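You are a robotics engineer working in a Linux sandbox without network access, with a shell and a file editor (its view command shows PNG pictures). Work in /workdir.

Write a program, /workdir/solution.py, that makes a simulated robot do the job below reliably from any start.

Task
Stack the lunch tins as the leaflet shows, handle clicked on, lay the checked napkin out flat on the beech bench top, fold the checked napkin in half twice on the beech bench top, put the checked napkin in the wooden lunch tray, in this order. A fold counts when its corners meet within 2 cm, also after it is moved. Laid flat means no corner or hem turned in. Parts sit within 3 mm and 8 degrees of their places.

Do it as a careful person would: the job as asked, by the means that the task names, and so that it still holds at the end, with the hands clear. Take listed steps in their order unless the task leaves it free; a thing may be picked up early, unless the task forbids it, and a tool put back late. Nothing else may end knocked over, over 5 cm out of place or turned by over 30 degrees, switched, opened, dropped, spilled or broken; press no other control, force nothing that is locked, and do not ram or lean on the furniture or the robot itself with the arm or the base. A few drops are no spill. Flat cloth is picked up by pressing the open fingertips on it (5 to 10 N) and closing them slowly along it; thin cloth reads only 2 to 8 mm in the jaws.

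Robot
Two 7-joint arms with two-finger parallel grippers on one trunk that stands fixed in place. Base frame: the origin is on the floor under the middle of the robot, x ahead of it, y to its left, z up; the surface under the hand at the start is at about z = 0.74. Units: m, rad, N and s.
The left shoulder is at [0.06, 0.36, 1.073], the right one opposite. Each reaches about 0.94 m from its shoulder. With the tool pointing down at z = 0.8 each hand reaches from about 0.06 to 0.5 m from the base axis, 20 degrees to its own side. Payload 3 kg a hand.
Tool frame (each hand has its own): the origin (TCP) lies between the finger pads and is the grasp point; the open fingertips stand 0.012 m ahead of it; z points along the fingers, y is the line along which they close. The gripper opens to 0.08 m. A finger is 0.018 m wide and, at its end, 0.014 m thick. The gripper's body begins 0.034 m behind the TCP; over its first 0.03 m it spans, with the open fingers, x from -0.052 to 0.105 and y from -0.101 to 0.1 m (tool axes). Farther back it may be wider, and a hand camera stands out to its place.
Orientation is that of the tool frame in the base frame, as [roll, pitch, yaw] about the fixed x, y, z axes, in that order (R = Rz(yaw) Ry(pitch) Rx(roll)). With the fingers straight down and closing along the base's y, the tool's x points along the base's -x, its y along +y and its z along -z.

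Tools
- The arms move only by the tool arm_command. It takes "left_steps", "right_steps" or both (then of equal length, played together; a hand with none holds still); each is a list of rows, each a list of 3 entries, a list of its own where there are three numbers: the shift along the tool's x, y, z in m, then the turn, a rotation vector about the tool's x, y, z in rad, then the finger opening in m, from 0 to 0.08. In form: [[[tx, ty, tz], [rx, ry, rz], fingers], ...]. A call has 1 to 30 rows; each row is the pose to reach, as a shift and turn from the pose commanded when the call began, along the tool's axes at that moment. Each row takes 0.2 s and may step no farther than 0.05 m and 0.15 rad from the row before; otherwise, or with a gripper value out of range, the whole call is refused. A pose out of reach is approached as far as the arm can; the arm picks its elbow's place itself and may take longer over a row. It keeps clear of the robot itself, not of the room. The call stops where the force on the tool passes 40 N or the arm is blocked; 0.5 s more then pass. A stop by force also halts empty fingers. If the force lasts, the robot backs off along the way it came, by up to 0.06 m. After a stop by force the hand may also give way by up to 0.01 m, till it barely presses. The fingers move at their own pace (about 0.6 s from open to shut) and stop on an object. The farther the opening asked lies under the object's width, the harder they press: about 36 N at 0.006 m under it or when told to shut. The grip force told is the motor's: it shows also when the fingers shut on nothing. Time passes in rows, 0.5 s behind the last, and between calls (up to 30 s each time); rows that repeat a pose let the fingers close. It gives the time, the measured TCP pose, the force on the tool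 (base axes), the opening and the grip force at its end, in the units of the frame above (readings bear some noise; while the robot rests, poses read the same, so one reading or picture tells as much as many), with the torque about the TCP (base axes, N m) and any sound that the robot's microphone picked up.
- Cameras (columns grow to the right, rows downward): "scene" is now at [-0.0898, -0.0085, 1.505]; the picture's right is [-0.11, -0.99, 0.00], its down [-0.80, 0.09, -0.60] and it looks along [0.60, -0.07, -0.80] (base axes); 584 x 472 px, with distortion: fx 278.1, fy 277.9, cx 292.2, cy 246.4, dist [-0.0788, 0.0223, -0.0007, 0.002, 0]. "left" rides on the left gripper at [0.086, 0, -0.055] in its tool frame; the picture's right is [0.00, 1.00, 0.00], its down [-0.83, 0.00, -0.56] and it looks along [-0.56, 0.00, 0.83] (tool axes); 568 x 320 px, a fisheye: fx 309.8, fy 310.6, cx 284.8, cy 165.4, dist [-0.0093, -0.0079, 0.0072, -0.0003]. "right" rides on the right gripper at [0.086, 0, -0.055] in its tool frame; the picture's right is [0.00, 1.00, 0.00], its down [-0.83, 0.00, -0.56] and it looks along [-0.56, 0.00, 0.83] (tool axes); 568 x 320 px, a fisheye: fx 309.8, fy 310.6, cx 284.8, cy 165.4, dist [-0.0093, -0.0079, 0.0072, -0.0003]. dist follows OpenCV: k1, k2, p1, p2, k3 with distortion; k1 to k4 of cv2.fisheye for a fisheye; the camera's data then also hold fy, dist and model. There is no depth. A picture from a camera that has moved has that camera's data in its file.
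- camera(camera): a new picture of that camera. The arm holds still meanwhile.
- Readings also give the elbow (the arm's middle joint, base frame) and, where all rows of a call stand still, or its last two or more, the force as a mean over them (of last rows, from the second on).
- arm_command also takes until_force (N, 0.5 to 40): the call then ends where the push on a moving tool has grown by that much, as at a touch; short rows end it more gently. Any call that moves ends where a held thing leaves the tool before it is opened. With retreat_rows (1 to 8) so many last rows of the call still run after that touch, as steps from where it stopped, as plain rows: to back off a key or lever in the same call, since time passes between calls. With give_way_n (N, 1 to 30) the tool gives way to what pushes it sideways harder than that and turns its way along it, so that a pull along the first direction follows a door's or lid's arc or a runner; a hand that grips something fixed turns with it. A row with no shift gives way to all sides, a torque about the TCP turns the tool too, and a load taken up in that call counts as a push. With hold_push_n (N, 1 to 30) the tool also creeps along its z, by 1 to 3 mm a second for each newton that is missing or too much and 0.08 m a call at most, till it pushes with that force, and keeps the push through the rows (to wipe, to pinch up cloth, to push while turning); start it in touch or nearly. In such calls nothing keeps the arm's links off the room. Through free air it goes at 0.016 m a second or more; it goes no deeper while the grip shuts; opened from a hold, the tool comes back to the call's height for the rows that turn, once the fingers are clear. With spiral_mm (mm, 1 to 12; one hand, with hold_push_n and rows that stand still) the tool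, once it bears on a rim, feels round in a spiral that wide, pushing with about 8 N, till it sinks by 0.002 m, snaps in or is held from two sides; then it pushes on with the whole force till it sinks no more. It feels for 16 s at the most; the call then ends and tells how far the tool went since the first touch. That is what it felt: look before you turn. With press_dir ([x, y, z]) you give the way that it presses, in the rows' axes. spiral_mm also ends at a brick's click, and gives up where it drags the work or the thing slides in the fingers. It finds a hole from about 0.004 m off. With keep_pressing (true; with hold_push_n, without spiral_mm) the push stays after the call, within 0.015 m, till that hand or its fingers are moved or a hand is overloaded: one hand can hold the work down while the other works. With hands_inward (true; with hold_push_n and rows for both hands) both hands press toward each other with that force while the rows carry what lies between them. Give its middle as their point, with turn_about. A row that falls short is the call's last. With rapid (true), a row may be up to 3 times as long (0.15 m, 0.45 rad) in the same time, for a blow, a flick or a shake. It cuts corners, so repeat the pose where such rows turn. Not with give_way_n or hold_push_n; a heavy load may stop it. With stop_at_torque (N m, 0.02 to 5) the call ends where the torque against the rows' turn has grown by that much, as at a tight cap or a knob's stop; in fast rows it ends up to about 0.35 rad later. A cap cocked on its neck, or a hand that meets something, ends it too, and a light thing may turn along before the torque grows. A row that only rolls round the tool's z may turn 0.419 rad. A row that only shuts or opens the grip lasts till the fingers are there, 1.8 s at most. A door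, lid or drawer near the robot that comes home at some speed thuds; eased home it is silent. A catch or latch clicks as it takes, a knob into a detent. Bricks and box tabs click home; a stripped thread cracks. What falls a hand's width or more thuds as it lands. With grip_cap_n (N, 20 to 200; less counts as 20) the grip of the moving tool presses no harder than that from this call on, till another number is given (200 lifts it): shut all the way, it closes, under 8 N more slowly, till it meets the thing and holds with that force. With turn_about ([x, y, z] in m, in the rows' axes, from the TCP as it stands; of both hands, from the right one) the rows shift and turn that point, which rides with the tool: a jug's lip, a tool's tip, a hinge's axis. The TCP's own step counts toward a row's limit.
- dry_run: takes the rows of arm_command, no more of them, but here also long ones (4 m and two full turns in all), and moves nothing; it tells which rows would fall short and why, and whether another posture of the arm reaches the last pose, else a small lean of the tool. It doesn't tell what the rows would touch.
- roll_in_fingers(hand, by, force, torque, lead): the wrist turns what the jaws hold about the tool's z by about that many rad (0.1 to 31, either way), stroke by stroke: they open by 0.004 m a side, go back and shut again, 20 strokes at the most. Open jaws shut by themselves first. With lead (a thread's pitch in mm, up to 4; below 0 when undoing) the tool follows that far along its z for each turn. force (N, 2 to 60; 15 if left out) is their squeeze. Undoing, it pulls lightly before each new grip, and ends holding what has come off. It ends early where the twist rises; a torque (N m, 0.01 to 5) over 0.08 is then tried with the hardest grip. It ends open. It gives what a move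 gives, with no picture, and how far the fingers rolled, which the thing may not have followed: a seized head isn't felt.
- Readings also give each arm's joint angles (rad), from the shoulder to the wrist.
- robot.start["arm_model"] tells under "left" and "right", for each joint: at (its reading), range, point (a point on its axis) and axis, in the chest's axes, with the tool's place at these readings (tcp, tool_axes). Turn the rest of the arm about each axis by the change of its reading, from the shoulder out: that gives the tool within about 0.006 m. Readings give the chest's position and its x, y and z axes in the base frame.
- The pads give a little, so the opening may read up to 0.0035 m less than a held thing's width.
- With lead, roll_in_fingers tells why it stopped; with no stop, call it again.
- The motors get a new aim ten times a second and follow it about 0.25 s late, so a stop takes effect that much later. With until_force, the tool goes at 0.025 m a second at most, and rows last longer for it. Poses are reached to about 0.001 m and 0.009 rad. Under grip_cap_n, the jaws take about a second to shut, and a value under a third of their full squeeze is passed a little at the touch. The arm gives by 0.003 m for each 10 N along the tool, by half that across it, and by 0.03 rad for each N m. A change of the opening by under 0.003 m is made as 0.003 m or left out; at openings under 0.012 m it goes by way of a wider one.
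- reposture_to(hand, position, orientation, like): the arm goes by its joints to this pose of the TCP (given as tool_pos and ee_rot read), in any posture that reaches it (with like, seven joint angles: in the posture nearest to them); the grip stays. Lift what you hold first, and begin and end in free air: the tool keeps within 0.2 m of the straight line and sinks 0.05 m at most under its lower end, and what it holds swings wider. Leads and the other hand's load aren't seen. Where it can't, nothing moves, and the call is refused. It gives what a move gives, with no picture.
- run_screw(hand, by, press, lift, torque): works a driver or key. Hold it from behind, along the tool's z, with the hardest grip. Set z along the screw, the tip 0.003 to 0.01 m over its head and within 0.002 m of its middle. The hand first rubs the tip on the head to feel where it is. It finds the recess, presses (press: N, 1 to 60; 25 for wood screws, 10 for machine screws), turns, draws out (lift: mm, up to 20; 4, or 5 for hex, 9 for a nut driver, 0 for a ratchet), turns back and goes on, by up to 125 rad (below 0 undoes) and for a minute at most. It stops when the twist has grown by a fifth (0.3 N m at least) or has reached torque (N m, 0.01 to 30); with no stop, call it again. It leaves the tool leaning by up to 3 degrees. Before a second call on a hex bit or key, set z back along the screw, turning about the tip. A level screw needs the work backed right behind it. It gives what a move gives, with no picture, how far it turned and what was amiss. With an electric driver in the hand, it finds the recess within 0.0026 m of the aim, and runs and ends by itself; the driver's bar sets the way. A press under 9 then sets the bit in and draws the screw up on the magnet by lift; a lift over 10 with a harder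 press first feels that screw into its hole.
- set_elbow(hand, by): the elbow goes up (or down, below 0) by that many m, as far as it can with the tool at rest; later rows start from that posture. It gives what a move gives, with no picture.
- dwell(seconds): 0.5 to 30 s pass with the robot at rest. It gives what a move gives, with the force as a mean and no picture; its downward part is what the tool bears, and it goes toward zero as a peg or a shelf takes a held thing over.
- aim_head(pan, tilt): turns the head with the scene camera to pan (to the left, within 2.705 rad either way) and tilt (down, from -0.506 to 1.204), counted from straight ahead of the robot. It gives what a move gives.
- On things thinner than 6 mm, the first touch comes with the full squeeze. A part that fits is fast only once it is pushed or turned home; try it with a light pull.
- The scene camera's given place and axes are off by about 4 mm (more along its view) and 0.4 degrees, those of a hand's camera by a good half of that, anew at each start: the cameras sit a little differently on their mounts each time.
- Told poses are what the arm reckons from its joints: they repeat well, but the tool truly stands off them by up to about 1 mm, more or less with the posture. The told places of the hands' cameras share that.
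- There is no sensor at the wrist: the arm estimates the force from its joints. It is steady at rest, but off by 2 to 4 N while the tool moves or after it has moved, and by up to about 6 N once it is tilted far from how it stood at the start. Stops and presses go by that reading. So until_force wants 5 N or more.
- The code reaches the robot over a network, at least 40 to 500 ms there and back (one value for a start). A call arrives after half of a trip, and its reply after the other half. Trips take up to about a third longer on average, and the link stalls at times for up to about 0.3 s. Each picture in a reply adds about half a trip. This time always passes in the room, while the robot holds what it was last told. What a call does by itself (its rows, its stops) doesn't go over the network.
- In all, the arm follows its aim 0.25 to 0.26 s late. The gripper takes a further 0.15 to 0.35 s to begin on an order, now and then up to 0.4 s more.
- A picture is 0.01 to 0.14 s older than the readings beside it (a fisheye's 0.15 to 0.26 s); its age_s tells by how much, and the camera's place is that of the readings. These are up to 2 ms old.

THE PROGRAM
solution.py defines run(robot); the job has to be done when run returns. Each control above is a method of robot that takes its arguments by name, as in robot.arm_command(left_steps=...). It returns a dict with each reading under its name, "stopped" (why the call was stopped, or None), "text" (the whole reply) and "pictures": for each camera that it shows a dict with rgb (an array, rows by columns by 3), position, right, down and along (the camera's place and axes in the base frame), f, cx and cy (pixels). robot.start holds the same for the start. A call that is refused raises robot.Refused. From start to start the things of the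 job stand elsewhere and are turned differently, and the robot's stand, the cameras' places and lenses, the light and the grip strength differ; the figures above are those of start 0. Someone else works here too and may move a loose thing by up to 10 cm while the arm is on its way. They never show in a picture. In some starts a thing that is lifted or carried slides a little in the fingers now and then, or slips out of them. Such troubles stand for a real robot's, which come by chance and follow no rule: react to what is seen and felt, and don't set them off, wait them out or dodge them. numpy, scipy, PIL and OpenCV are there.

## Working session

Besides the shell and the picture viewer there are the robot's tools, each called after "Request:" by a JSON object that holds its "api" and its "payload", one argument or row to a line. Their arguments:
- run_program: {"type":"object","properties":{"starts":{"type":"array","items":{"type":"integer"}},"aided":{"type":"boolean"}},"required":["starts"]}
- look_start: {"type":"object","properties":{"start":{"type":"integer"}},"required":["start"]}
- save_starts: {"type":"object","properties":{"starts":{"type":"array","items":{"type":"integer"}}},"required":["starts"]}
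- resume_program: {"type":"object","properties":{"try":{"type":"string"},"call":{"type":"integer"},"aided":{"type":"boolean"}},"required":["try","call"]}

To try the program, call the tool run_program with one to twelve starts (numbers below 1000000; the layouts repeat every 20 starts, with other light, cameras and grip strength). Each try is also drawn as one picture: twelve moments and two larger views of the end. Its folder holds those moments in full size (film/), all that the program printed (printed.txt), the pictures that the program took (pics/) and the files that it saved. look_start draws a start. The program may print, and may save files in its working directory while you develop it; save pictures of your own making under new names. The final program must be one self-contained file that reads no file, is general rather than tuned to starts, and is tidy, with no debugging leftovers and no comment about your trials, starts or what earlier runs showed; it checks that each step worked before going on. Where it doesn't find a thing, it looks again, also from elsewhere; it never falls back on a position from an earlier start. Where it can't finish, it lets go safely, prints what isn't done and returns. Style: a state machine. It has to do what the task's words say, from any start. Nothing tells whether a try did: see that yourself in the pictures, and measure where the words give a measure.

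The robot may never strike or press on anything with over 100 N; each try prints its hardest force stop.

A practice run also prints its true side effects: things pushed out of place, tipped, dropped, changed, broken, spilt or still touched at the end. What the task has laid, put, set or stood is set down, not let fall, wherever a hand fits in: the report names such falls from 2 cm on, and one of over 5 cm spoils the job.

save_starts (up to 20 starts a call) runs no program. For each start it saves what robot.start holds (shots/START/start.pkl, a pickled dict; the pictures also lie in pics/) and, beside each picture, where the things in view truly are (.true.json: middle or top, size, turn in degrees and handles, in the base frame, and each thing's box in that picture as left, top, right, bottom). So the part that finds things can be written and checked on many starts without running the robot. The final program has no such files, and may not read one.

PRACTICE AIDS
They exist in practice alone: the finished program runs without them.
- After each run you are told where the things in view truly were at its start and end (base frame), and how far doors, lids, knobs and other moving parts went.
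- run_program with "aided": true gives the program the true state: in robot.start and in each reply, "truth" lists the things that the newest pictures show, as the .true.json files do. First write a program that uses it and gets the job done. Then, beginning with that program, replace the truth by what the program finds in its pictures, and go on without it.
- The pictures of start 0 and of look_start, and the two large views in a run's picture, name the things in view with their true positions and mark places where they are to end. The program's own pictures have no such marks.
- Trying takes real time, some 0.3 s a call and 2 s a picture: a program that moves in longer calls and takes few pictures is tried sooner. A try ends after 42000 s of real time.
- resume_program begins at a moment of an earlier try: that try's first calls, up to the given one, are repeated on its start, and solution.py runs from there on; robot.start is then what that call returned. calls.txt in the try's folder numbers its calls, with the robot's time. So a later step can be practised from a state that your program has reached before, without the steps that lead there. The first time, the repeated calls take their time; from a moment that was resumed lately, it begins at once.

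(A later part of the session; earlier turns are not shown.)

View /workdir/dev/mont.png

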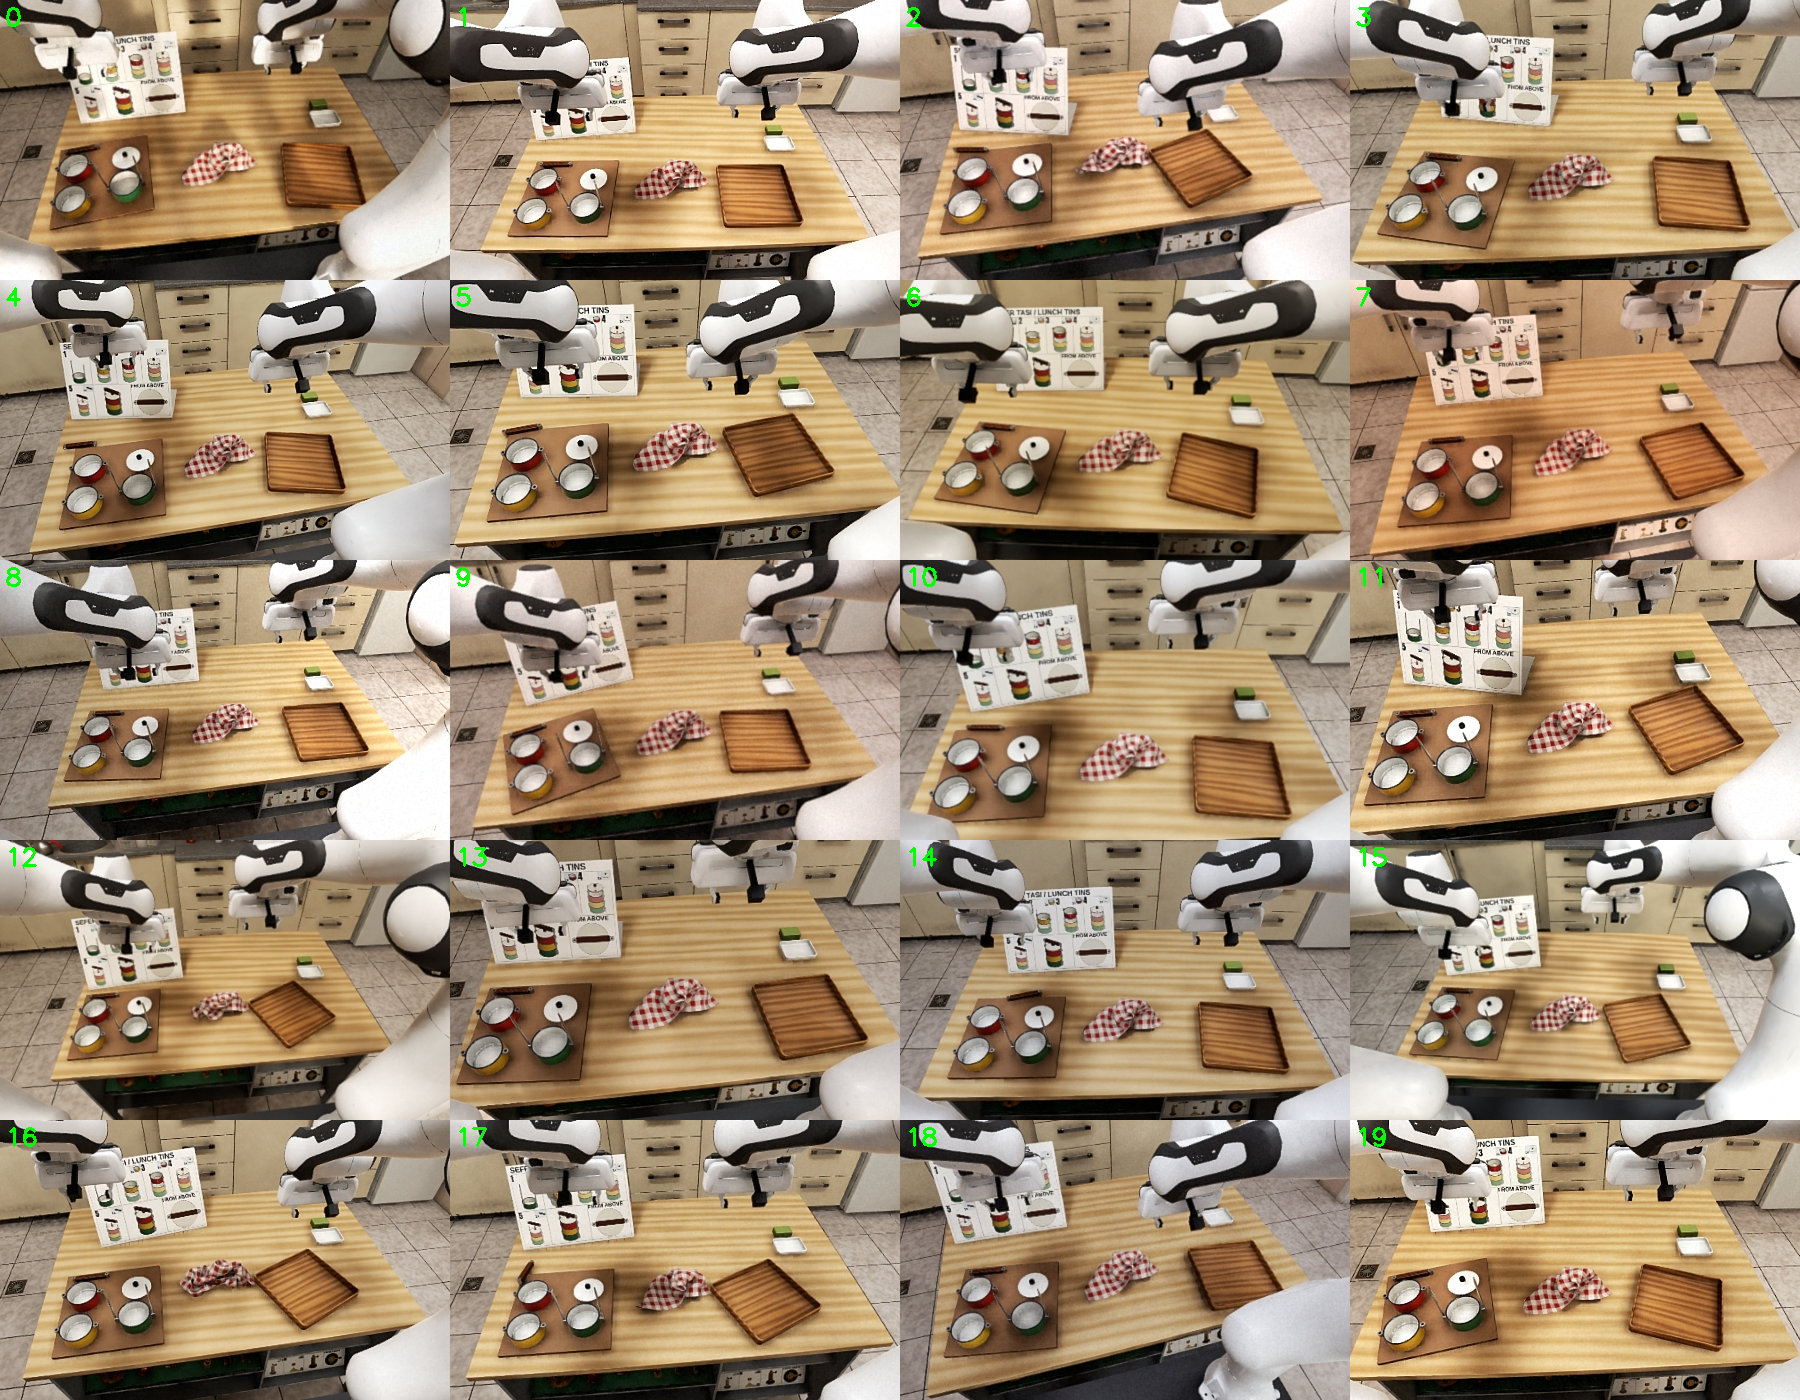

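```bash
cd /workdir; cat > dev/lib0.py <<'E'
import numpy as np, cv2, pickle, json
from scipy.spatial.transform import Rotation as Rot

def rpy(v): return Rot.from_euler('xyz', v).as_matrix()
def rv(v): return Rot.from_rotvec(v).as_matrix()
def down(yaw=0.0, pitch=0.0, roll=0.0):
    return rv([0,0,yaw]) @ rv([0,-pitch,0]) @ rv([roll,0,0]) @ np.diag([-1.,1.,-1.])
CAM=np.array([0.086,0,-0.055]); CAMZ=np.array([-0.56,0,0.83]); CAMZ/=np.linalg.norm(CAMZ)

class Bot:
    def __init__(s, robot):
        s.r=robot; s.last=robot.start; s.n=0
        s.p={h:np.array(s.last[h+'_tool_pos']) for h in ('left','right')}
        s.R={h:rpy(s.last[h+'_ee_rot']) for h in ('left','right')}
        s.g={h:s.last[h+'_gripper_width'] for h in ('left','right')}
    def sync(s,h):
        s.p[h]=np.array(s.last[h+'_tool_pos']); s.R[h]=rpy(s.last[h+'_ee_rot'])
    def move(s, tg, step=0.04, rstep=0.13, hold=0, verbose=True, **kw):
        n=1
        for h,(p,R,g) in tg.items():
            p=s.p[h] if p is None else np.array(p,float); R=s.R[h] if R is None else R; g=s.g[h] if g is None else g
            tg[h]=(p,R,g)
            n=max(n,int(np.ceil(np.linalg.norm(p-s.p[h])/step)),int(np.ceil(Rot.from_matrix(s.R[h].T@R).magnitude()/rstep)))
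        path={}
        for h,(p,R,g) in tg.items():
            w=Rot.from_matrix(s.R[h].T@R).as_rotvec()
            path[h]=[(s.p[h]+(p-s.p[h])*k/n, s.R[h]@rv(w*k/n), g) for k in list(range(1,n+1))+[n]*hold]
        return s.play(path,verbose,**kw)
    def play(s,path,verbose=True,**kw):
        n=len(next(iter(path.values())))
        for i in range(0,n,30):
            a={}
            for h,rows in path.items():
                a[h+'_steps']=[[ (s.R[h].T@(p-s.p[h])).tolist(), Rot.from_matrix(s.R[h].T@R).as_rotvec().tolist(), float(g)] for p,R,g in rows[i:i+30]]
            s.last=s.r.arm_command(**a,**kw)
            for h,rows in path.items():
                s.p[h],s.R[h],s.g[h]=rows[i:i+30][-1]
                if verbose:
                    print('t=%.1f'%s.last['t'],h,'cmd',np.round(s.p[h],4),'got',s.last[h+'_tool_pos'],'rerr %.3f'%Rot.from_matrix(s.R[h].T@rpy(s.last[h+'_ee_rot'])).magnitude(),'F',s.last[h+'_wrist_force'],'w',s.last[h+'_gripper_width'],s.last[h+'_grip_force'],'stop',s.last['stopped'])
                if s.last['stopped'] or 'hold_push_n' in kw or 'give_way_n' in kw: s.sync(h)
            if s.last['stopped']: break
        return s.last
    def go(s,h,p=None,R=None,g=None,**kw): return s.move({h:(p,R,g)},**kw)
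    def look(s,h,target,dist,R):
        p=np.array(target)-R@(CAMZ*dist)-R@CAM
        s.go(h,p,R)
        return s.pic(h)
    def pic(s,c,name=None):
        r=s.r.camera(camera=c); s.last=r
        pic=r['pictures'][c]
        if name:
            cv2.imwrite(name+'.png',pic['rgb'][...,::-1]); pickle.dump(r,open(name+'.pkl','wb'))
        return pic
E
cat dev/lib0.py > solution.py; cat >> solution.py <<'E'

def run(robot):
    b=Bot(robot)
    T={t['name']:t for t in robot.start['truth']} if isinstance(robot.start['truth'],list) else robot.start['truth']
    print(type(robot.start['truth']), str(robot.start['truth'])[:600])
    def look(h,target,dist,R,name):
        p=np.array(target)-R@(CAMZ*dist)-R@CAM
        r=b.go(h,p,R); print(list(r.get('pictures',{}).keys()))
        b.pic(h,name)
    look('left',(0.83,0.248,0.87),0.33,down(0,0.55),'leaf')
    print(b.last['text'])
    look('left',(0.83,0.33,0.93),0.19,down(0,0.55),'leaf1')
    look('left',(0.83,0.16,0.93),0.19,down(0,0.55),'leaf2')
    look('left',(0.80,0.16,0.81),0.19,down(0,0.45),'leaf3')
    look('left',(0.80,0.33,0.81),0.19,down(0,0.45),'leaf4')
    b.go('left',(0.55,0.3,1.05),down())
    look('left',(0.47,0.32,0.77),0.36,down(0,-0.3),'board')
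    look('left',(0.37,0.395,0.78),0.17,down(0,0),'yellow')
    look('left',(0.596,0.414,0.76),0.17,down(0,0),'handle')
    b.go('left',(0.55,0.3,1.0),down())
    look('left',(0.414,0.235,0.88),0.17,down(0,0),'carrier')
    b.go('left',(0.55,0.3,1.0),down())
    look('left',(0.543,0.25,0.77),0.25,down(0,-0.3),'lid')
    b.go('left',(0.35,0.55,1.1),down())
    look('right',(0.49,-0.08,0.77),0.25,down(0,-0.3),'nap')
    b.go('right',(0.35,-0.55,1.1),down())
    b.pic('scene','scene')
E
```

```text
(no output)
```

Request:
{"api": "run_program", "payload": {
  "starts": [0],
  "aided": true
}}

```text
start 0: the program ran to its end; ended at 29 s after 28 calls; force stops 0; side effects: none; picture: runs/003_start0/film.png
truly, at the start (base frame, m): green lunch carrier middle [0.414, 0.235, 0.831], turned -83.0 degrees; yellow enamel tin middle [0.37, 0.395, 0.774], turned -83.0 degrees; red enamel tin middle [0.499, 0.41, 0.774], turned -83.0 degrees; white enamel lid middle [0.543, 0.25, 0.767], turned -83.0 degrees; wooden carrier handle middle [0.596, 0.414, 0.76], turned -83.0 degrees; checked napkin middle [0.49, -0.081, 0.77], its own corners [[0.524, -0.099, 0.741], [0.477, -0.206, 0.741], [0.551, -0.085, 0.786], [0.416, 0.056, 0.768]], 20% lying open; beech bench top top [0.63, -0.08, 0.74], turned -90.0 degrees; lunch tray top [0.397, -0.402, 0.745], turned -100.0 degrees; brown prep board middle [0.474, 0.325, 0.746], turned -83.0 degrees; lunch tins leaflet middle [0.859, 0.248, 0.873], turned -88.0 degrees; oblong dish middle [0.66, -0.51, 0.75], turned -90.0 degrees; olive soap middle [0.74, -0.51, 0.754], turned -90.0 degrees; wooden lunch tray middle [0.397, -0.402, 0.755], turned -100.0 degrees
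truly, at the end (base frame, m): green lunch carrier middle [0.414, 0.235, 0.831], turned -83.0 degrees; yellow enamel tin middle [0.37, 0.395, 0.774], turned -83.0 degrees; red enamel tin middle [0.499, 0.41, 0.774], turned -83.0 degrees; white enamel lid middle [0.543, 0.25, 0.767], turned -83.0 degrees; wooden carrier handle middle [0.596, 0.414, 0.76], turned -83.0 degrees; checked napkin middle [0.49, -0.081, 0.77], its own corners [[0.524, -0.099, 0.741], [0.477, -0.206, 0.741], [0.551, -0.085, 0.786], [0.416, 0.056, 0.768]], 20% lying open; beech bench top top [0.63, -0.08, 0.74], turned -90.0 degrees; lunch tray top [0.397, -0.402, 0.745], turned -100.0 degrees; wooden lunch tray middle [0.397, -0.402, 0.755], turned -100.0 degrees; brown prep board middle [0.474, 0.325, 0.746], turned -83.0 degrees
st'> [{'name': 'green lunch carrier', 'centre': [0.414, 0.235, 0.831], 'size': [0.12, 0.096, 0.158], 'yaw': -83.0, 'tilt': 0, 'foot_top_z': [0.752, 0.909]}, {'name': 'yellow enamel tin', 'centre': [0.37, 0.395, 0.774], 'size': [0.126, 0.096, 0.045], 'yaw': -83.0, 'tilt': 0, 'foot_top_z': [0.752, 0.797]}, {'name': 'red enamel tin', 'centre': [0.499, 0.41, 0.774], 'size': [0.126, 0.096, 0.045], 'yaw': -83.0, 'tilt': 0, 'foot_top_z': [0.752, 0.797]}, {'name': 'white enamel lid', 'centre': [0.543, 0.25, 0.767], 'size': [0.096, 0.096, 0.03], 'yaw': -83.0, 'tilt': 0, 'foot_top_z': [0.752, 0.782]}, {'name
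t=1.6 left cmd [0.6317 0.248  1.0048] got [0.632, 0.2473, 1.0058] rerr 0.006 F [-1.2, 0.9, 2.2] w 0.08 0.0 stop None
[]
taken
t=3.1 left cmd [0.7591 0.33   1.0068] got [0.7591, 0.3299, 1.0071] rerr 0.010 F [0.5, 1.6, 1.2] w 0.08 0.0 stop None
[]
t=4.8 left cmd [0.7591 0.16   1.0068] got [0.7592, 0.1607, 1.0068] rerr 0.005 F [-0.1, 2.4, 1.2] w 0.08 0.1 stop None
[]
t=6.0 left cmd [0.7372 0.16   0.8935] got [0.7369, 0.1597, 0.8931] rerr 0.005 F [0.2, 2.6, 0.9] w 0.08 0.0 stop None
[]
t=7.8 left cmd [0.7372 0.33   0.8935] got [0.7368, 0.3292, 0.893] rerr 0.006 F [-0.8, 1.5, 1.5] w 0.08 0.0 stop None
[]
t=9.8 left cmd [0.55 0.3  1.05] got [0.5497, 0.3004, 1.049] rerr 0.001 F [1.0, 1.4, 1.0] w 0.08 0.0 stop None
t=11.2 left cmd [0.4317 0.32   1.0366] got [0.4319, 0.3199, 1.0367] rerr 0.004 F [1.9, 1.4, 0.1] w 0.08 0.1 stop None
[]
t=12.9 left cmd [0.3609 0.395  0.8659] got [0.3604, 0.3948, 0.8663] rerr 0.002 F [0.8, 0.2, 0.6] w 0.08 0.0 stop None
[]
t=14.8 left cmd [0.5869 0.414  0.8459] got [0.5869, 0.4139, 0.8458] rerr 0.005 F [1.2, 1.8, 0.6] w 0.08 0.0 stop None
[]
t=16.5 left cmd [0.55 0.3  1.  ] got [0.5492, 0.3004, 1.0] rerr 0.002 F [0.3, 2.2, 1.3] w 0.08 0.1 stop None
t=18.0 left cmd [0.4049 0.235  0.9659] got [0.4045, 0.2348, 0.9652] rerr 0.003 F [0.5, 1.7, 0.1] w 0.08 0.3 stop None
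[]
t=19.7 left cmd [0.55 0.3  1.  ] got [0.5502, 0.3004, 1.0] rerr 0.003 F [0.1, 0.7, 0.7] w 0.08 0.1 stop None
t=21.1 left cmd [0.5366 0.25   0.9313] got [0.5359, 0.2498, 0.9313] rerr 0.004 F [-0.8, 1.0, -0.4] w 0.08 0.0 stop None
[]
t=23.8 left cmd [0.35 0.55 1.1 ] got [0.3495, 0.5501, 1.1005] rerr 0.006 F [0.4, 0.5, 0.4] w 0.08 0.0 stop None
t=25.9 right cmd [ 0.4836 -0.08    0.9313] got [0.4836, -0.0796, 0.9308] rerr 0.003 F [0.3, 1.4, 0.3] w 0.08 0.0 stop None
[]
t=29.1 right cmd [ 0.35 -0.55  1.1 ] got [0.3503, -0.5498, 1.1] rerr 0.006 F [0.2, 0.3, 1.5] w 0.08 0.1 stop None
```

```bash
cd /workdir; ls runs/003_start0 runs/003_start0/pics; cat runs/003_start0/calls.txt | head; cat > dev/m.py <<'E'
import sys, cv2, numpy as np
# usage: m.py out cols scale [r] files...
out=sys.argv[1]; cols=int(sys.argv[2]); sc=float(sys.argv[3]); fs=sys.argv[4:]
rot=False
if fs[0]=='r': rot=True; fs=fs[1:]
ims=[]
for f in fs:
    im=cv2.imread(f)
    if rot and im.shape[0]==320: im=im[::-1,::-1].copy()
    im=cv2.resize(im,None,fx=sc,fy=sc,interpolation=cv2.INTER_CUBIC if sc>1 else cv2.INTER_AREA)
    cv2.putText(im,f.split('/')[-1][:-4],(3,14),0,0.45,(0,255,0),1); ims.append(im)
H=max(i.shape[0] for i in ims); W=max(i.shape[1] for i in ims)
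ims=[cv2.copyMakeBorder(i,0,H-i.shape[0],0,W-i.shape[1],0) for i in ims]
while len(ims)%cols: ims.append(np.zeros_like(ims[0]))
cv2.imwrite(out,np.vstack([np.hstack(ims[i:i+cols]) for i in range(0,len(ims),cols)]))
E
cd runs/003_start0; python3 ../../dev/m.py ../../dev/a.png 2 1.5 r leaf1.png leaf2.png leaf4.png leaf3.png; python3 ../../dev/m.py ../../dev/b.png 2 1.5 r board.png yellow.png handle.png carrier.png lid.png nap.png
```

```text
runs/003_start0:
board.pkl
board.png
calls.txt
carrier.pkl
carrier.png
film
film.png
handle.pkl
handle.png
leaf.pkl
leaf.png
leaf1.pkl
leaf1.png
leaf2.pkl
leaf2.png
leaf3.pkl
leaf3.png
leaf4.pkl
leaf4.png
lid.pkl
lid.png
nap.pkl
nap.png
pics
printed.txt
scene.pkl
scene.png
solution.py
yellow.pkl
yellow.png

runs/003_start0/pics:
000_left.json
000_left.png
000_right.json
000_right.png
000_scene.json
000_scene.png
002_left.json
002_left.png
004_left.json
004_left.png
006_left.json
006_left.png
009_left.json
009_left.png
011_left.json
011_left.png
015_left.json
015_left.png
017_left.json
017_left.png
019_left.json
019_left.png
023_left.json
023_left.png
026_left.json
026_left.png
030_right.json
030_right.png
033_scene.json
033_scene.png
1 1.6 s arm_command
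2 1.6 s camera
3 3.1 s arm_command
4 3.2 s camera
5 4.8 s arm_command
6 4.8 s camera
7 6.0 s arm_command
8 6.1 s camera
9 7.8 s arm_command
10 7.8 s camera
```

View /workdir/dev/a.png

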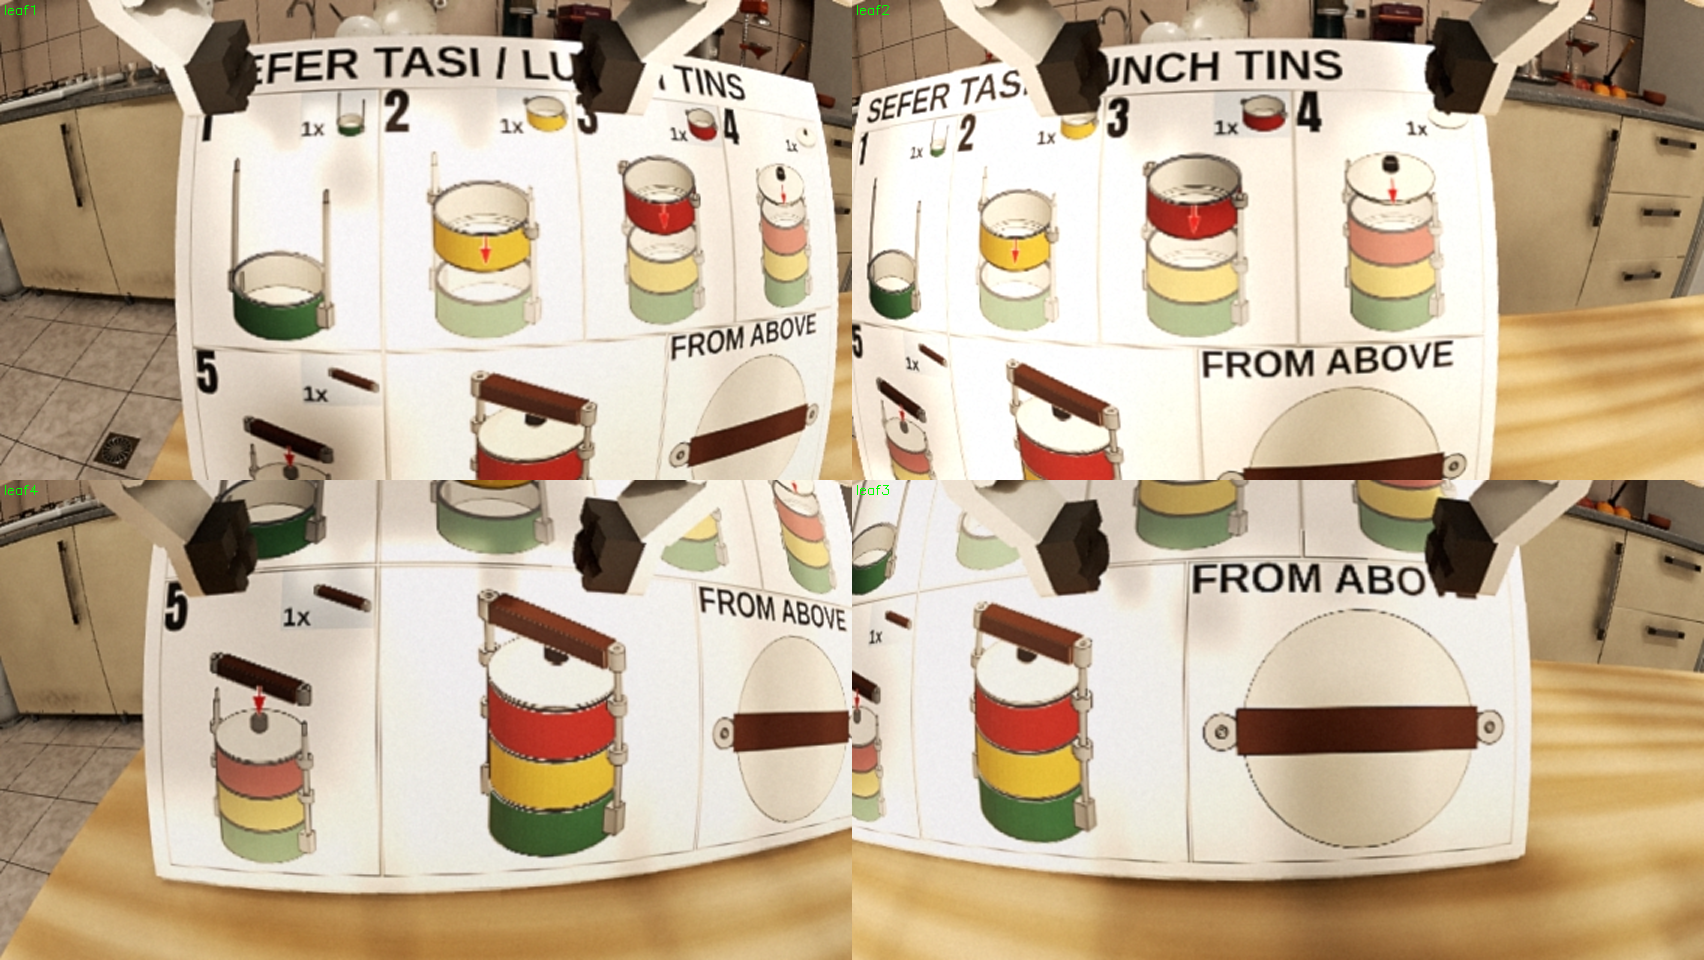

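View /workdir/dev/b.png

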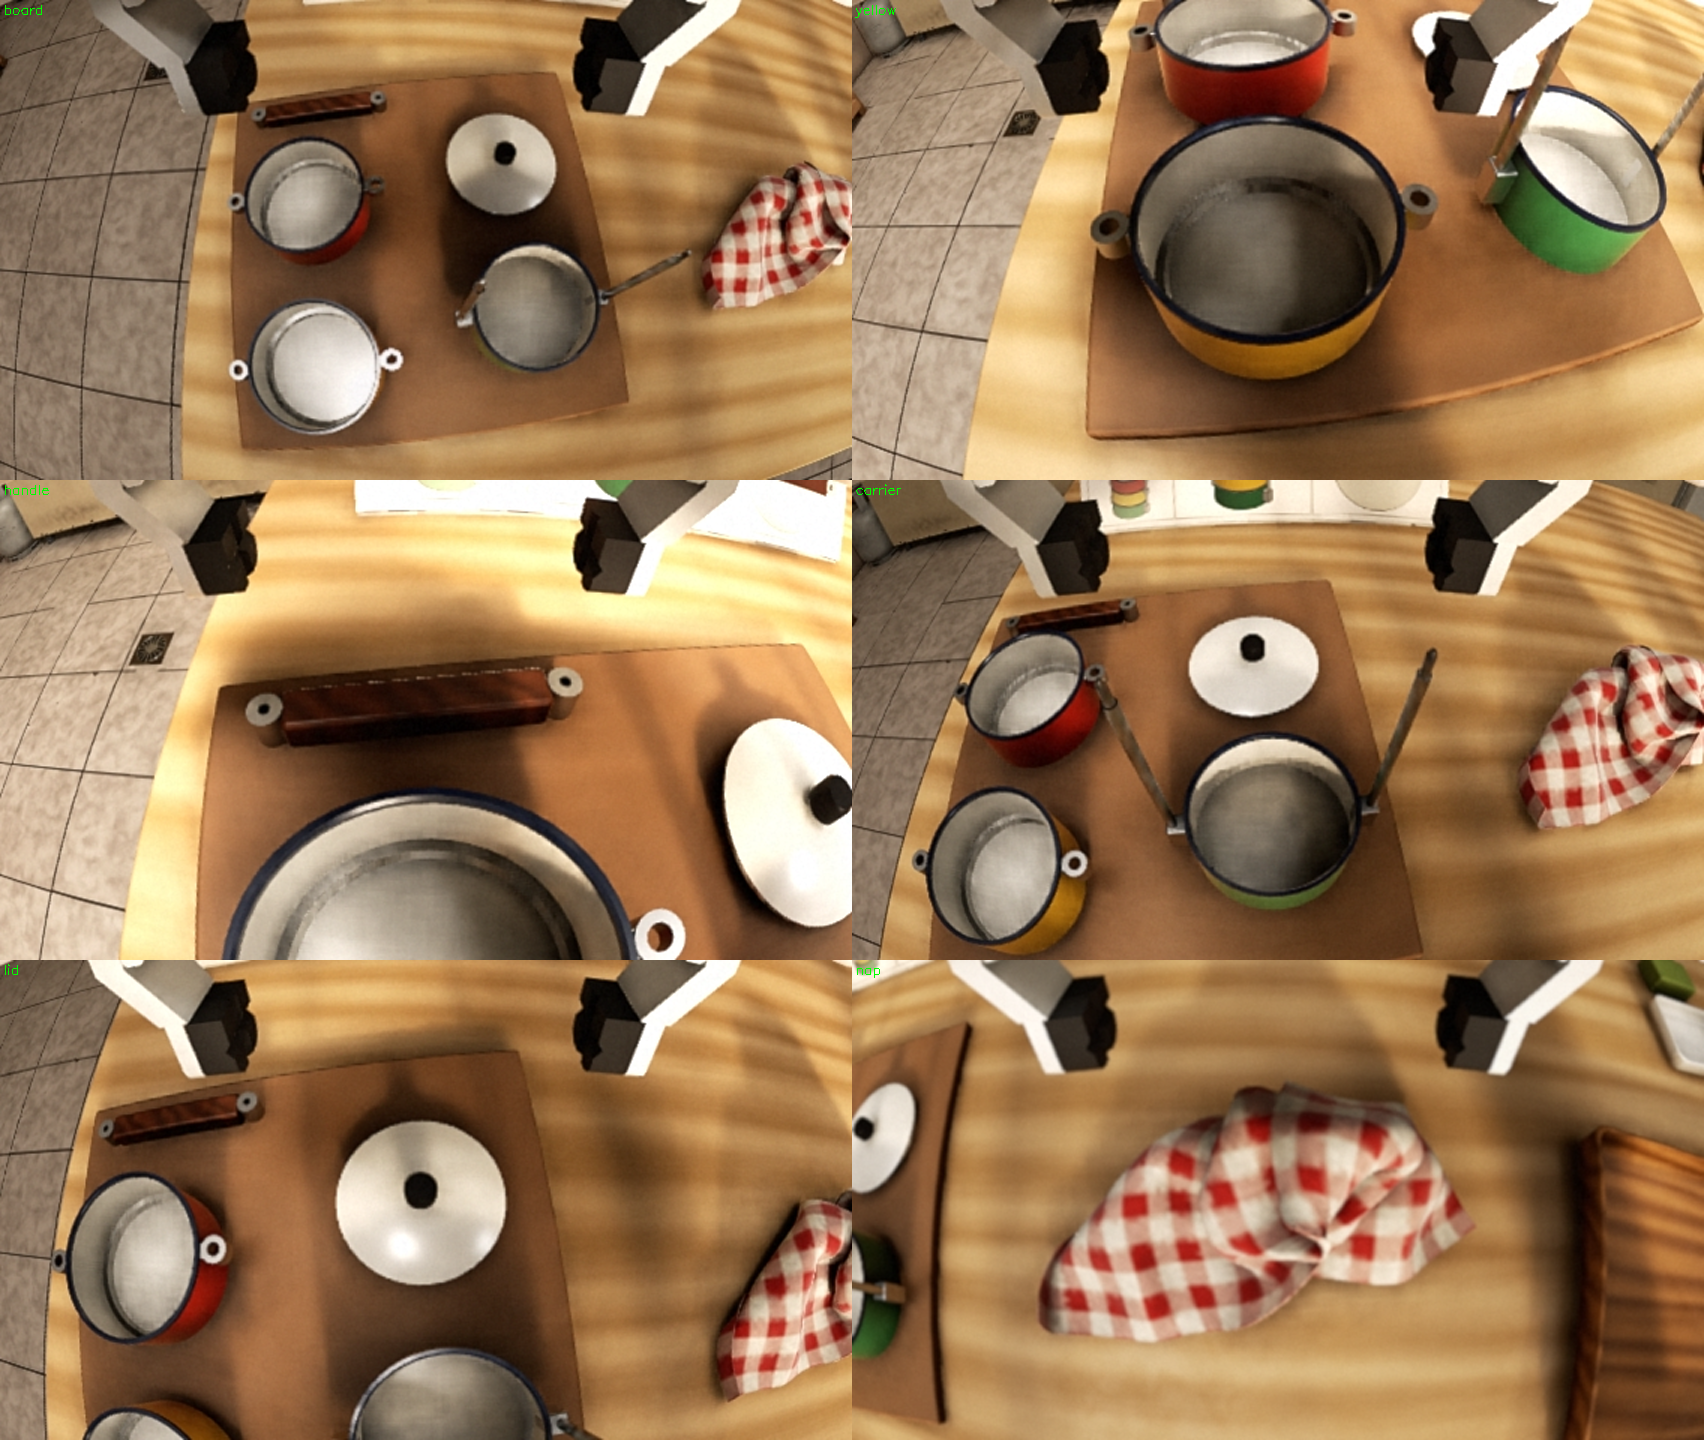

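```bash
cd /workdir
cat dev/lib0.py > solution.py; cat >> solution.py <<'E'

def nap(b):
    for t in b.last.get('truth',[]):
        if 'napkin' in t['name']:
            print('   NAP',t['own_corners'],t['lies_open'],t['top_z']); return t
def run(robot):
    import time
    b=Bot(robot)
    def look(h,target,dist,R,name):
        p=np.array(target)-R@(CAMZ*dist)-R@CAM
        r=b.go(h,p,R)
        b.pic(h,name)
    b.go('left',(0.45,0.2,1.05),down())
    b.go('right',(0.477,-0.19,0.80),down(np.pi/2),0.04)
    b.pic('right','a0')
    b.go('right',(0.477,-0.19,0.76))
    b.go('right',(0.477,-0.19,0.745),until_force=6)
    print(b.last['text'])
    b.pic('right','a1')
    p=b.p['right'];R=b.R['right']
    b.play({'right':[(p,R,0.04)]*3+[(p,R,g) for g in np.linspace(0.036,0,10)]+[(p,R,0)]*3},hold_push_n=7)
    print(b.last['text'])
    b.pic('right','a2')
    b.go('right',b.p['right']+[0,0,0.06],g=0,step=0.01)
    b.pic('right','a3'); b.pic('scene','a4'); nap(b)
    b.go('right',(0.49,-0.1,1.0),g=0,step=0.02)
    b.pic('scene','a5'); nap(b)
    b.go('right',(0.49,-0.1,1.25),g=0,step=0.02)
    robot.dwell(seconds=1)
    b.pic('scene','a6'); nap(b)
    R=down(-np.pi/2,0.9)
    look('left',(0.49,-0.1,1.03),0.45,R,'a7'); nap(b)
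    look('left',(0.49,-0.1,1.25),0.3,R,'a8'); nap(b)
E
```

```text
(no output)
```

Request:
{"api": "run_program", "payload": {
  "starts": [0],
  "aided": true
}}

```text
start 0: the program ran to its end; ended at 28 s after 20 calls; force stops 0; side effects: lunch napkin is still touched; picture: runs/004_start0/film.png
truly, at the start (base frame, m): green lunch carrier middle [0.414, 0.235, 0.831], turned -83.0 degrees; yellow enamel tin middle [0.37, 0.395, 0.774], turned -83.0 degrees; red enamel tin middle [0.499, 0.41, 0.774], turned -83.0 degrees; white enamel lid middle [0.543, 0.25, 0.767], turned -83.0 degrees; wooden carrier handle middle [0.596, 0.414, 0.76], turned -83.0 degrees; checked napkin middle [0.49, -0.081, 0.77], its own corners [[0.524, -0.099, 0.741], [0.477, -0.206, 0.741], [0.551, -0.085, 0.786], [0.416, 0.056, 0.768]], 20% lying open; beech bench top top [0.63, -0.08, 0.74], turned -90.0 degrees; lunch tray top [0.397, -0.402, 0.745], turned -100.0 degrees; brown prep board middle [0.474, 0.325, 0.746], turned -83.0 degrees; lunch tins leaflet middle [0.859, 0.248, 0.873], turned -88.0 degrees; oblong dish middle [0.66, -0.51, 0.75], turned -90.0 degrees; olive soap middle [0.74, -0.51, 0.754], turned -90.0 degrees; wooden lunch tray middle [0.397, -0.402, 0.755], turned -100.0 degrees
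truly, at the end (base frame, m): green lunch carrier middle [0.414, 0.235, 0.831], turned -83.0 degrees; yellow enamel tin middle [0.37, 0.395, 0.774], turned -83.0 degrees; red enamel tin middle [0.499, 0.41, 0.774], turned -83.0 degrees; white enamel lid middle [0.543, 0.25, 0.767], turned -83.0 degrees; wooden carrier handle middle [0.596, 0.414, 0.76], turned -83.0 degrees; checked napkin middle [0.489, -0.082, 1.004], its own corners [[0.477, -0.117, 0.903], [0.491, -0.116, 1.248], [0.568, -0.1, 0.954], [0.434, -0.031, 0.785]], 15% lying open; beech bench top top [0.63, -0.08, 0.74], turned -90.0 degrees; lunch tray top [0.397, -0.402, 0.745], turned -100.0 degrees
14, -3.316]
chest position: [-0.0, -0.0001, 1.073]
chest axes: [[1.0, 0.0, 0.0001], [0.0, 1.0, 0.0], [-0.0001, 0.0, 1.0]]
head pan, tilt: [-0.113, 0.929]
stopped in row 1 (right hand): the force on the tool changed by as much as was asked; the commanded pose now lies on the row's line, as far along as the tool got
t=12.9 right cmd [ 0.4776 -0.1904  0.7534] got [0.478, -0.19, 0.7532] rerr 0.004 F [-1.9, -0.2, 7.9] w 0.0016 36.1 stop None
t: 12.9
left_tool_pos: [0.4503, 0.2, 1.05]
left_ee_rot: [-3.142, 0.002, 3.14]
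left_wrist_force: [1.0, -0.1, 0.8]
left_mean force: [0.92, -0.27, 0.66]
left_moment: [-0.02, 0.14, 0.05]
left_gripper_width: 0.08
left_grip_force: 0.1
left_joint angles: [0.216, -0.361, 0.166, 2.506, 0.07, 0.993, 0.332]
left_elbow: [0.0221, 0.354, 1.397]
right_tool_pos: [0.478, -0.19, 0.7532]
right_ee_rot: [-3.137, -0.003, -1.572]
right_wrist_force: [-1.9, -0.2, 7.9]
right_mean force: [-0.54, -0.01, 6.81]
right_moment: [0.12, -0.05, 0.07]
right_gripper_width: 0.0016
right_grip_force: 36.1
right_joint angles: [0.204, 0.456, 0.124, 2.499, -0.309, 0.195, -0.949]
right_elbow: [0.2661, -0.3069, 1.3208]
right joints allow a turn about the tool's z of: [4.014, -3.316]
chest position: [-0.0001, -0.0001, 1.073]
chest axes: [[1.0, 0.0, 0.0002], [0.0, 1.0, 0.0], [-0.0002, 0.0, 1.0]]
head pan, tilt: [-0.113, 0.929]
t=14.8 right cmd [ 0.478  -0.19    0.8132] got [0.4777, -0.1906, 0.8098] rerr 0.004 F [0.6, 0.4, 0.5] w 0.0016 35.8 stop None
   NAP [[0.525, -0.1, 0.741], [0.478, -0.204, 0.81], [0.551, -0.082, 0.787], [0.415, 0.058, 0.766]] 0.2 0.822
t=17.8 right cmd [ 0.49 -0.1   1.  ] got [0.4898, -0.1008, 0.9967] rerr 0.005 F [-0.5, 0.5, -0.9] w 0.0016 35.9 stop None
   NAP [[0.527, -0.103, 0.741], [0.49, -0.115, 0.997], [0.498, 0.031, 0.756], [0.418, 0.06, 0.77]] 0.17 0.999
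t=21.1 right cmd [ 0.49 -0.1   1.25] got [0.4913, -0.1018, 1.2462] rerr 0.004 F [-2.1, 2.7, -0.2] w 0.0016 36.7 stop None
   NAP [[0.477, -0.118, 0.904], [0.491, -0.116, 1.248], [0.567, -0.1, 0.953], [0.435, -0.031, 0.785]] 0.15 1.25
t=26.2 left cmd [0.49   0.2521 1.0979] got [0.4904, 0.2518, 1.0981] rerr 0.005 F [-0.2, -0.9, 2.8] w 0.08 0.0 stop None
   NAP [[0.476, -0.116, 0.904], [0.491, -0.115, 1.248], [0.57, -0.103, 0.954], [0.435, -0.03, 0.785]] 0.15 1.25
t=28.2 left cmd [0.49   0.1026 1.3063] got [0.49, 0.1025, 1.3061] rerr 0.006 F [-0.7, -1.2, 3.1] w 0.08 0.1 stop None
   NAP [[0.477, -0.117, 0.903], [0.491, -0.115, 1.248], [0.569, -0.101, 0.954], [0.434, -0.031, 0.784]] 0.15 1.25
```

```bash
cd /workdir; cd $(ls -d runs/* | tail -1); pwd; python3 ../../dev/m.py ../../dev/a.png 3 1 r a?.png
```

```text
/workdir/runs/004_start0
```

View /workdir/dev/a.png

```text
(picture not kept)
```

```bash
cd /workdir; ls -la --time-style=full-iso runs/004_start0 | head -40; ls -la --time-style=full-iso solution.py; head -c 2500 runs/004_start0/printed.txt
```

```text
total 9740
drwxr-xr-x 4 agent agent    4096 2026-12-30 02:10:01.483939028 +0000 .
drwxr-xr-x 5 agent agent    4096 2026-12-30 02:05:33.323927717 +0000 ..
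-rw-r--r-- 1 agent agent  547737 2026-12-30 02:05:47.687928323 +0000 a0.pkl
-rw-r--r-- 1 agent agent  228476 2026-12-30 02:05:47.683928323 +0000 a0.png
-rw-r--r-- 1 agent agent  547737 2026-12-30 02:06:10.636268721 +0000 a1.pkl
-rw-r--r-- 1 agent agent  201707 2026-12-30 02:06:10.631929291 +0000 a1.png
-rw-r--r-- 1 agent agent  547737 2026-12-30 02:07:27.239932522 +0000 a2.pkl
-rw-r--r-- 1 agent agent  193802 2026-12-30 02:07:27.235932522 +0000 a2.png
-rw-r--r-- 1 agent agent  547737 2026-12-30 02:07:54.755933683 +0000 a3.pkl
-rw-r--r-- 1 agent agent  224297 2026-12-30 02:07:54.751933683 +0000 a3.png
-rw-r--r-- 1 agent agent  829408 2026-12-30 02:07:56.727933766 +0000 a4.pkl
-rw-r--r-- 1 agent agent  454863 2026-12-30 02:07:56.723933766 +0000 a4.png
-rw-r--r-- 1 agent agent  829159 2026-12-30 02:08:17.635028567 +0000 a5.pkl
-rw-r--r-- 1 agent agent  453134 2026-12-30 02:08:17.631934648 +0000 a5.png
-rw-r--r-- 1 agent agent  829028 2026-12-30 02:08:49.666056297 +0000 a6.pkl
-rw-r--r-- 1 agent agent  455906 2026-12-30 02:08:49.663935999 +0000 a6.png
-rw-r--r-- 1 agent agent  547356 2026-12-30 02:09:14.425905307 +0000 a7.pkl
-rw-r--r-- 1 agent agent  323923 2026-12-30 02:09:14.423937043 +0000 a7.png
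-rw-r--r-- 1 agent agent  547226 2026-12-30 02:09:29.855937694 +0000 a8.pkl
-rw-r--r-- 1 agent agent  320771 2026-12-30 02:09:29.851937694 +0000 a8.png
-rw-r--r-- 1 agent agent     374 1970-01-01 00:00:00.000000000 +0000 calls.txt
drwxr-xr-x 2 agent agent    4096 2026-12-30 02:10:01.459939027 +0000 film
-rw-r--r-- 1 agent agent 1275361 1970-01-01 00:00:00.000000000 +0000 film.png
drwxr-xr-x 2 agent agent    4096 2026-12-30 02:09:29.838156371 +0000 pics
-rw-r--r-- 1 agent agent    3779 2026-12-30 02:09:29.855937694 +0000 printed.txt
-rw-r--r-- 1 agent agent    4026 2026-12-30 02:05:33.330082187 +0000 solution.py
-rw-r--r-- 1 agent agent 4026 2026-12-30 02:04:12.111924292 +0000 solution.py
t=1.6 left cmd [0.45 0.2  1.05] got [0.45, 0.2001, 1.0495] rerr 0.004 F [0.2, 0.9, 1.6] w 0.08 0.0 stop None
t=4.8 right cmd [ 0.477 -0.19   0.8  ] got [0.4767, -0.1903, 0.7999] rerr 0.007 F [-0.1, 0.1, 0.9] w 0.04 0.1 stop None
t=5.8 right cmd [ 0.477 -0.19   0.76 ] got [0.4775, -0.1907, 0.7597] rerr 0.005 F [-2.2, 1.5, 0.9] w 0.04 0.1 stop None
t=7.0 right cmd [ 0.477 -0.19   0.745] got [0.4776, -0.1904, 0.7534] rerr 0.004 F [0.0, 0.2, 0.9] w 0.04 0.2 stop stopped in row 1 (right hand): the force on the tool changed by as much as was asked; the commanded pose now lies on the row's line, as far along as the tool got
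t: 7.0
left_tool_pos: [0.4503, 0.2, 1.05]
left_ee_rot: [-3.142, 0.002, 3.14]
left_wrist_force: [0.8, -0.4, 0.7]
left_moment: [0.04, 0.12, 0.09]
left_gripper_width: 0.08
left_grip_force: 0.0
left_joint angles: [0.216, -0.361, 0.166, 2.506, 0.07, 0.993, 0.332]
left_elbow: [0.0221, 0.354, 1.397]
right_tool_pos: [0.4776, -0.1904, 0.7534]
right_ee_rot: [-3.14, -0.003, -1.569]
right_wrist_force: [0.0, 0.2, 0.9]
right_moment: [-0.05, 0.08, 0.0]
right_gripper_width: 0.04
right_grip_force: 0.2
right_joint angles: [0.201, 0.454, 0.127, 2.499, -0.305, 0.201, -0.956]
right_elbow: [0.2661, -0.3069, 1.3208]
right joints allow a turn about the tool's z of: [4.014, -3.316]
chest position: [-0.0, -0.0001, 1.073]
chest axes: [[1.0, 0.0, 0.0001], [0.0, 1.0, 0.0], [-0.0001, 0.0, 1.0]]
head pan, tilt: [-0.113, 0.929]
stopped in row 1 (right hand): the force on the tool changed by as much as was asked; the commanded pose now lies on the row's line, as far along as the tool got
t=12.9 right cmd [ 0.4776 -0.1904  0.7534] got [0.478, -0.19, 0.7532] rerr 0.004 F [-1.9, -0.2, 7.9] w 0.0016 36.1 stop None
t: 12.9
left_tool_pos: [0.4503, 0.2, 1.05]
left_ee_rot: [-3.142, 0.002, 3.14]
left_wrist_force: [1.0, -0.1, 0.8]
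left_mean force: [0.92, -0.27, 0.66]
left_moment: [-0.02, 0.14, 0.05]
left_gripper_width: 0.08
left_grip_force: 0.1
left_joint angles: [0.216, -0.361, 0.166, 2.506, 0.07, 0.993, 0.332]
left_elbow: [0.0221, 0.354, 1.397]
right_tool_pos: [0.478, -0.19, 0.7532]
right_ee_rot: [-3.137, -0.003, -1.572]
right_wrist_force: [-1.9, -0.2, 7.9]
right_mean force: [-0.54, -0.01, 6.81]
right_moment: [0.12, -0.05, 0.07]
right_gripper_width: 0.0016
right_grip_force: 36.1
right_joint angles: [0.204, 0.456, 0.124, 2.499, -0.309, 0.195, -0.949]
right_elbow: [0.2661, -0.3069, 1.3208]
right joints allow a turn about the tool's z of: [4.014, -3.316]
chest position: [-0.0001, -0.000
```

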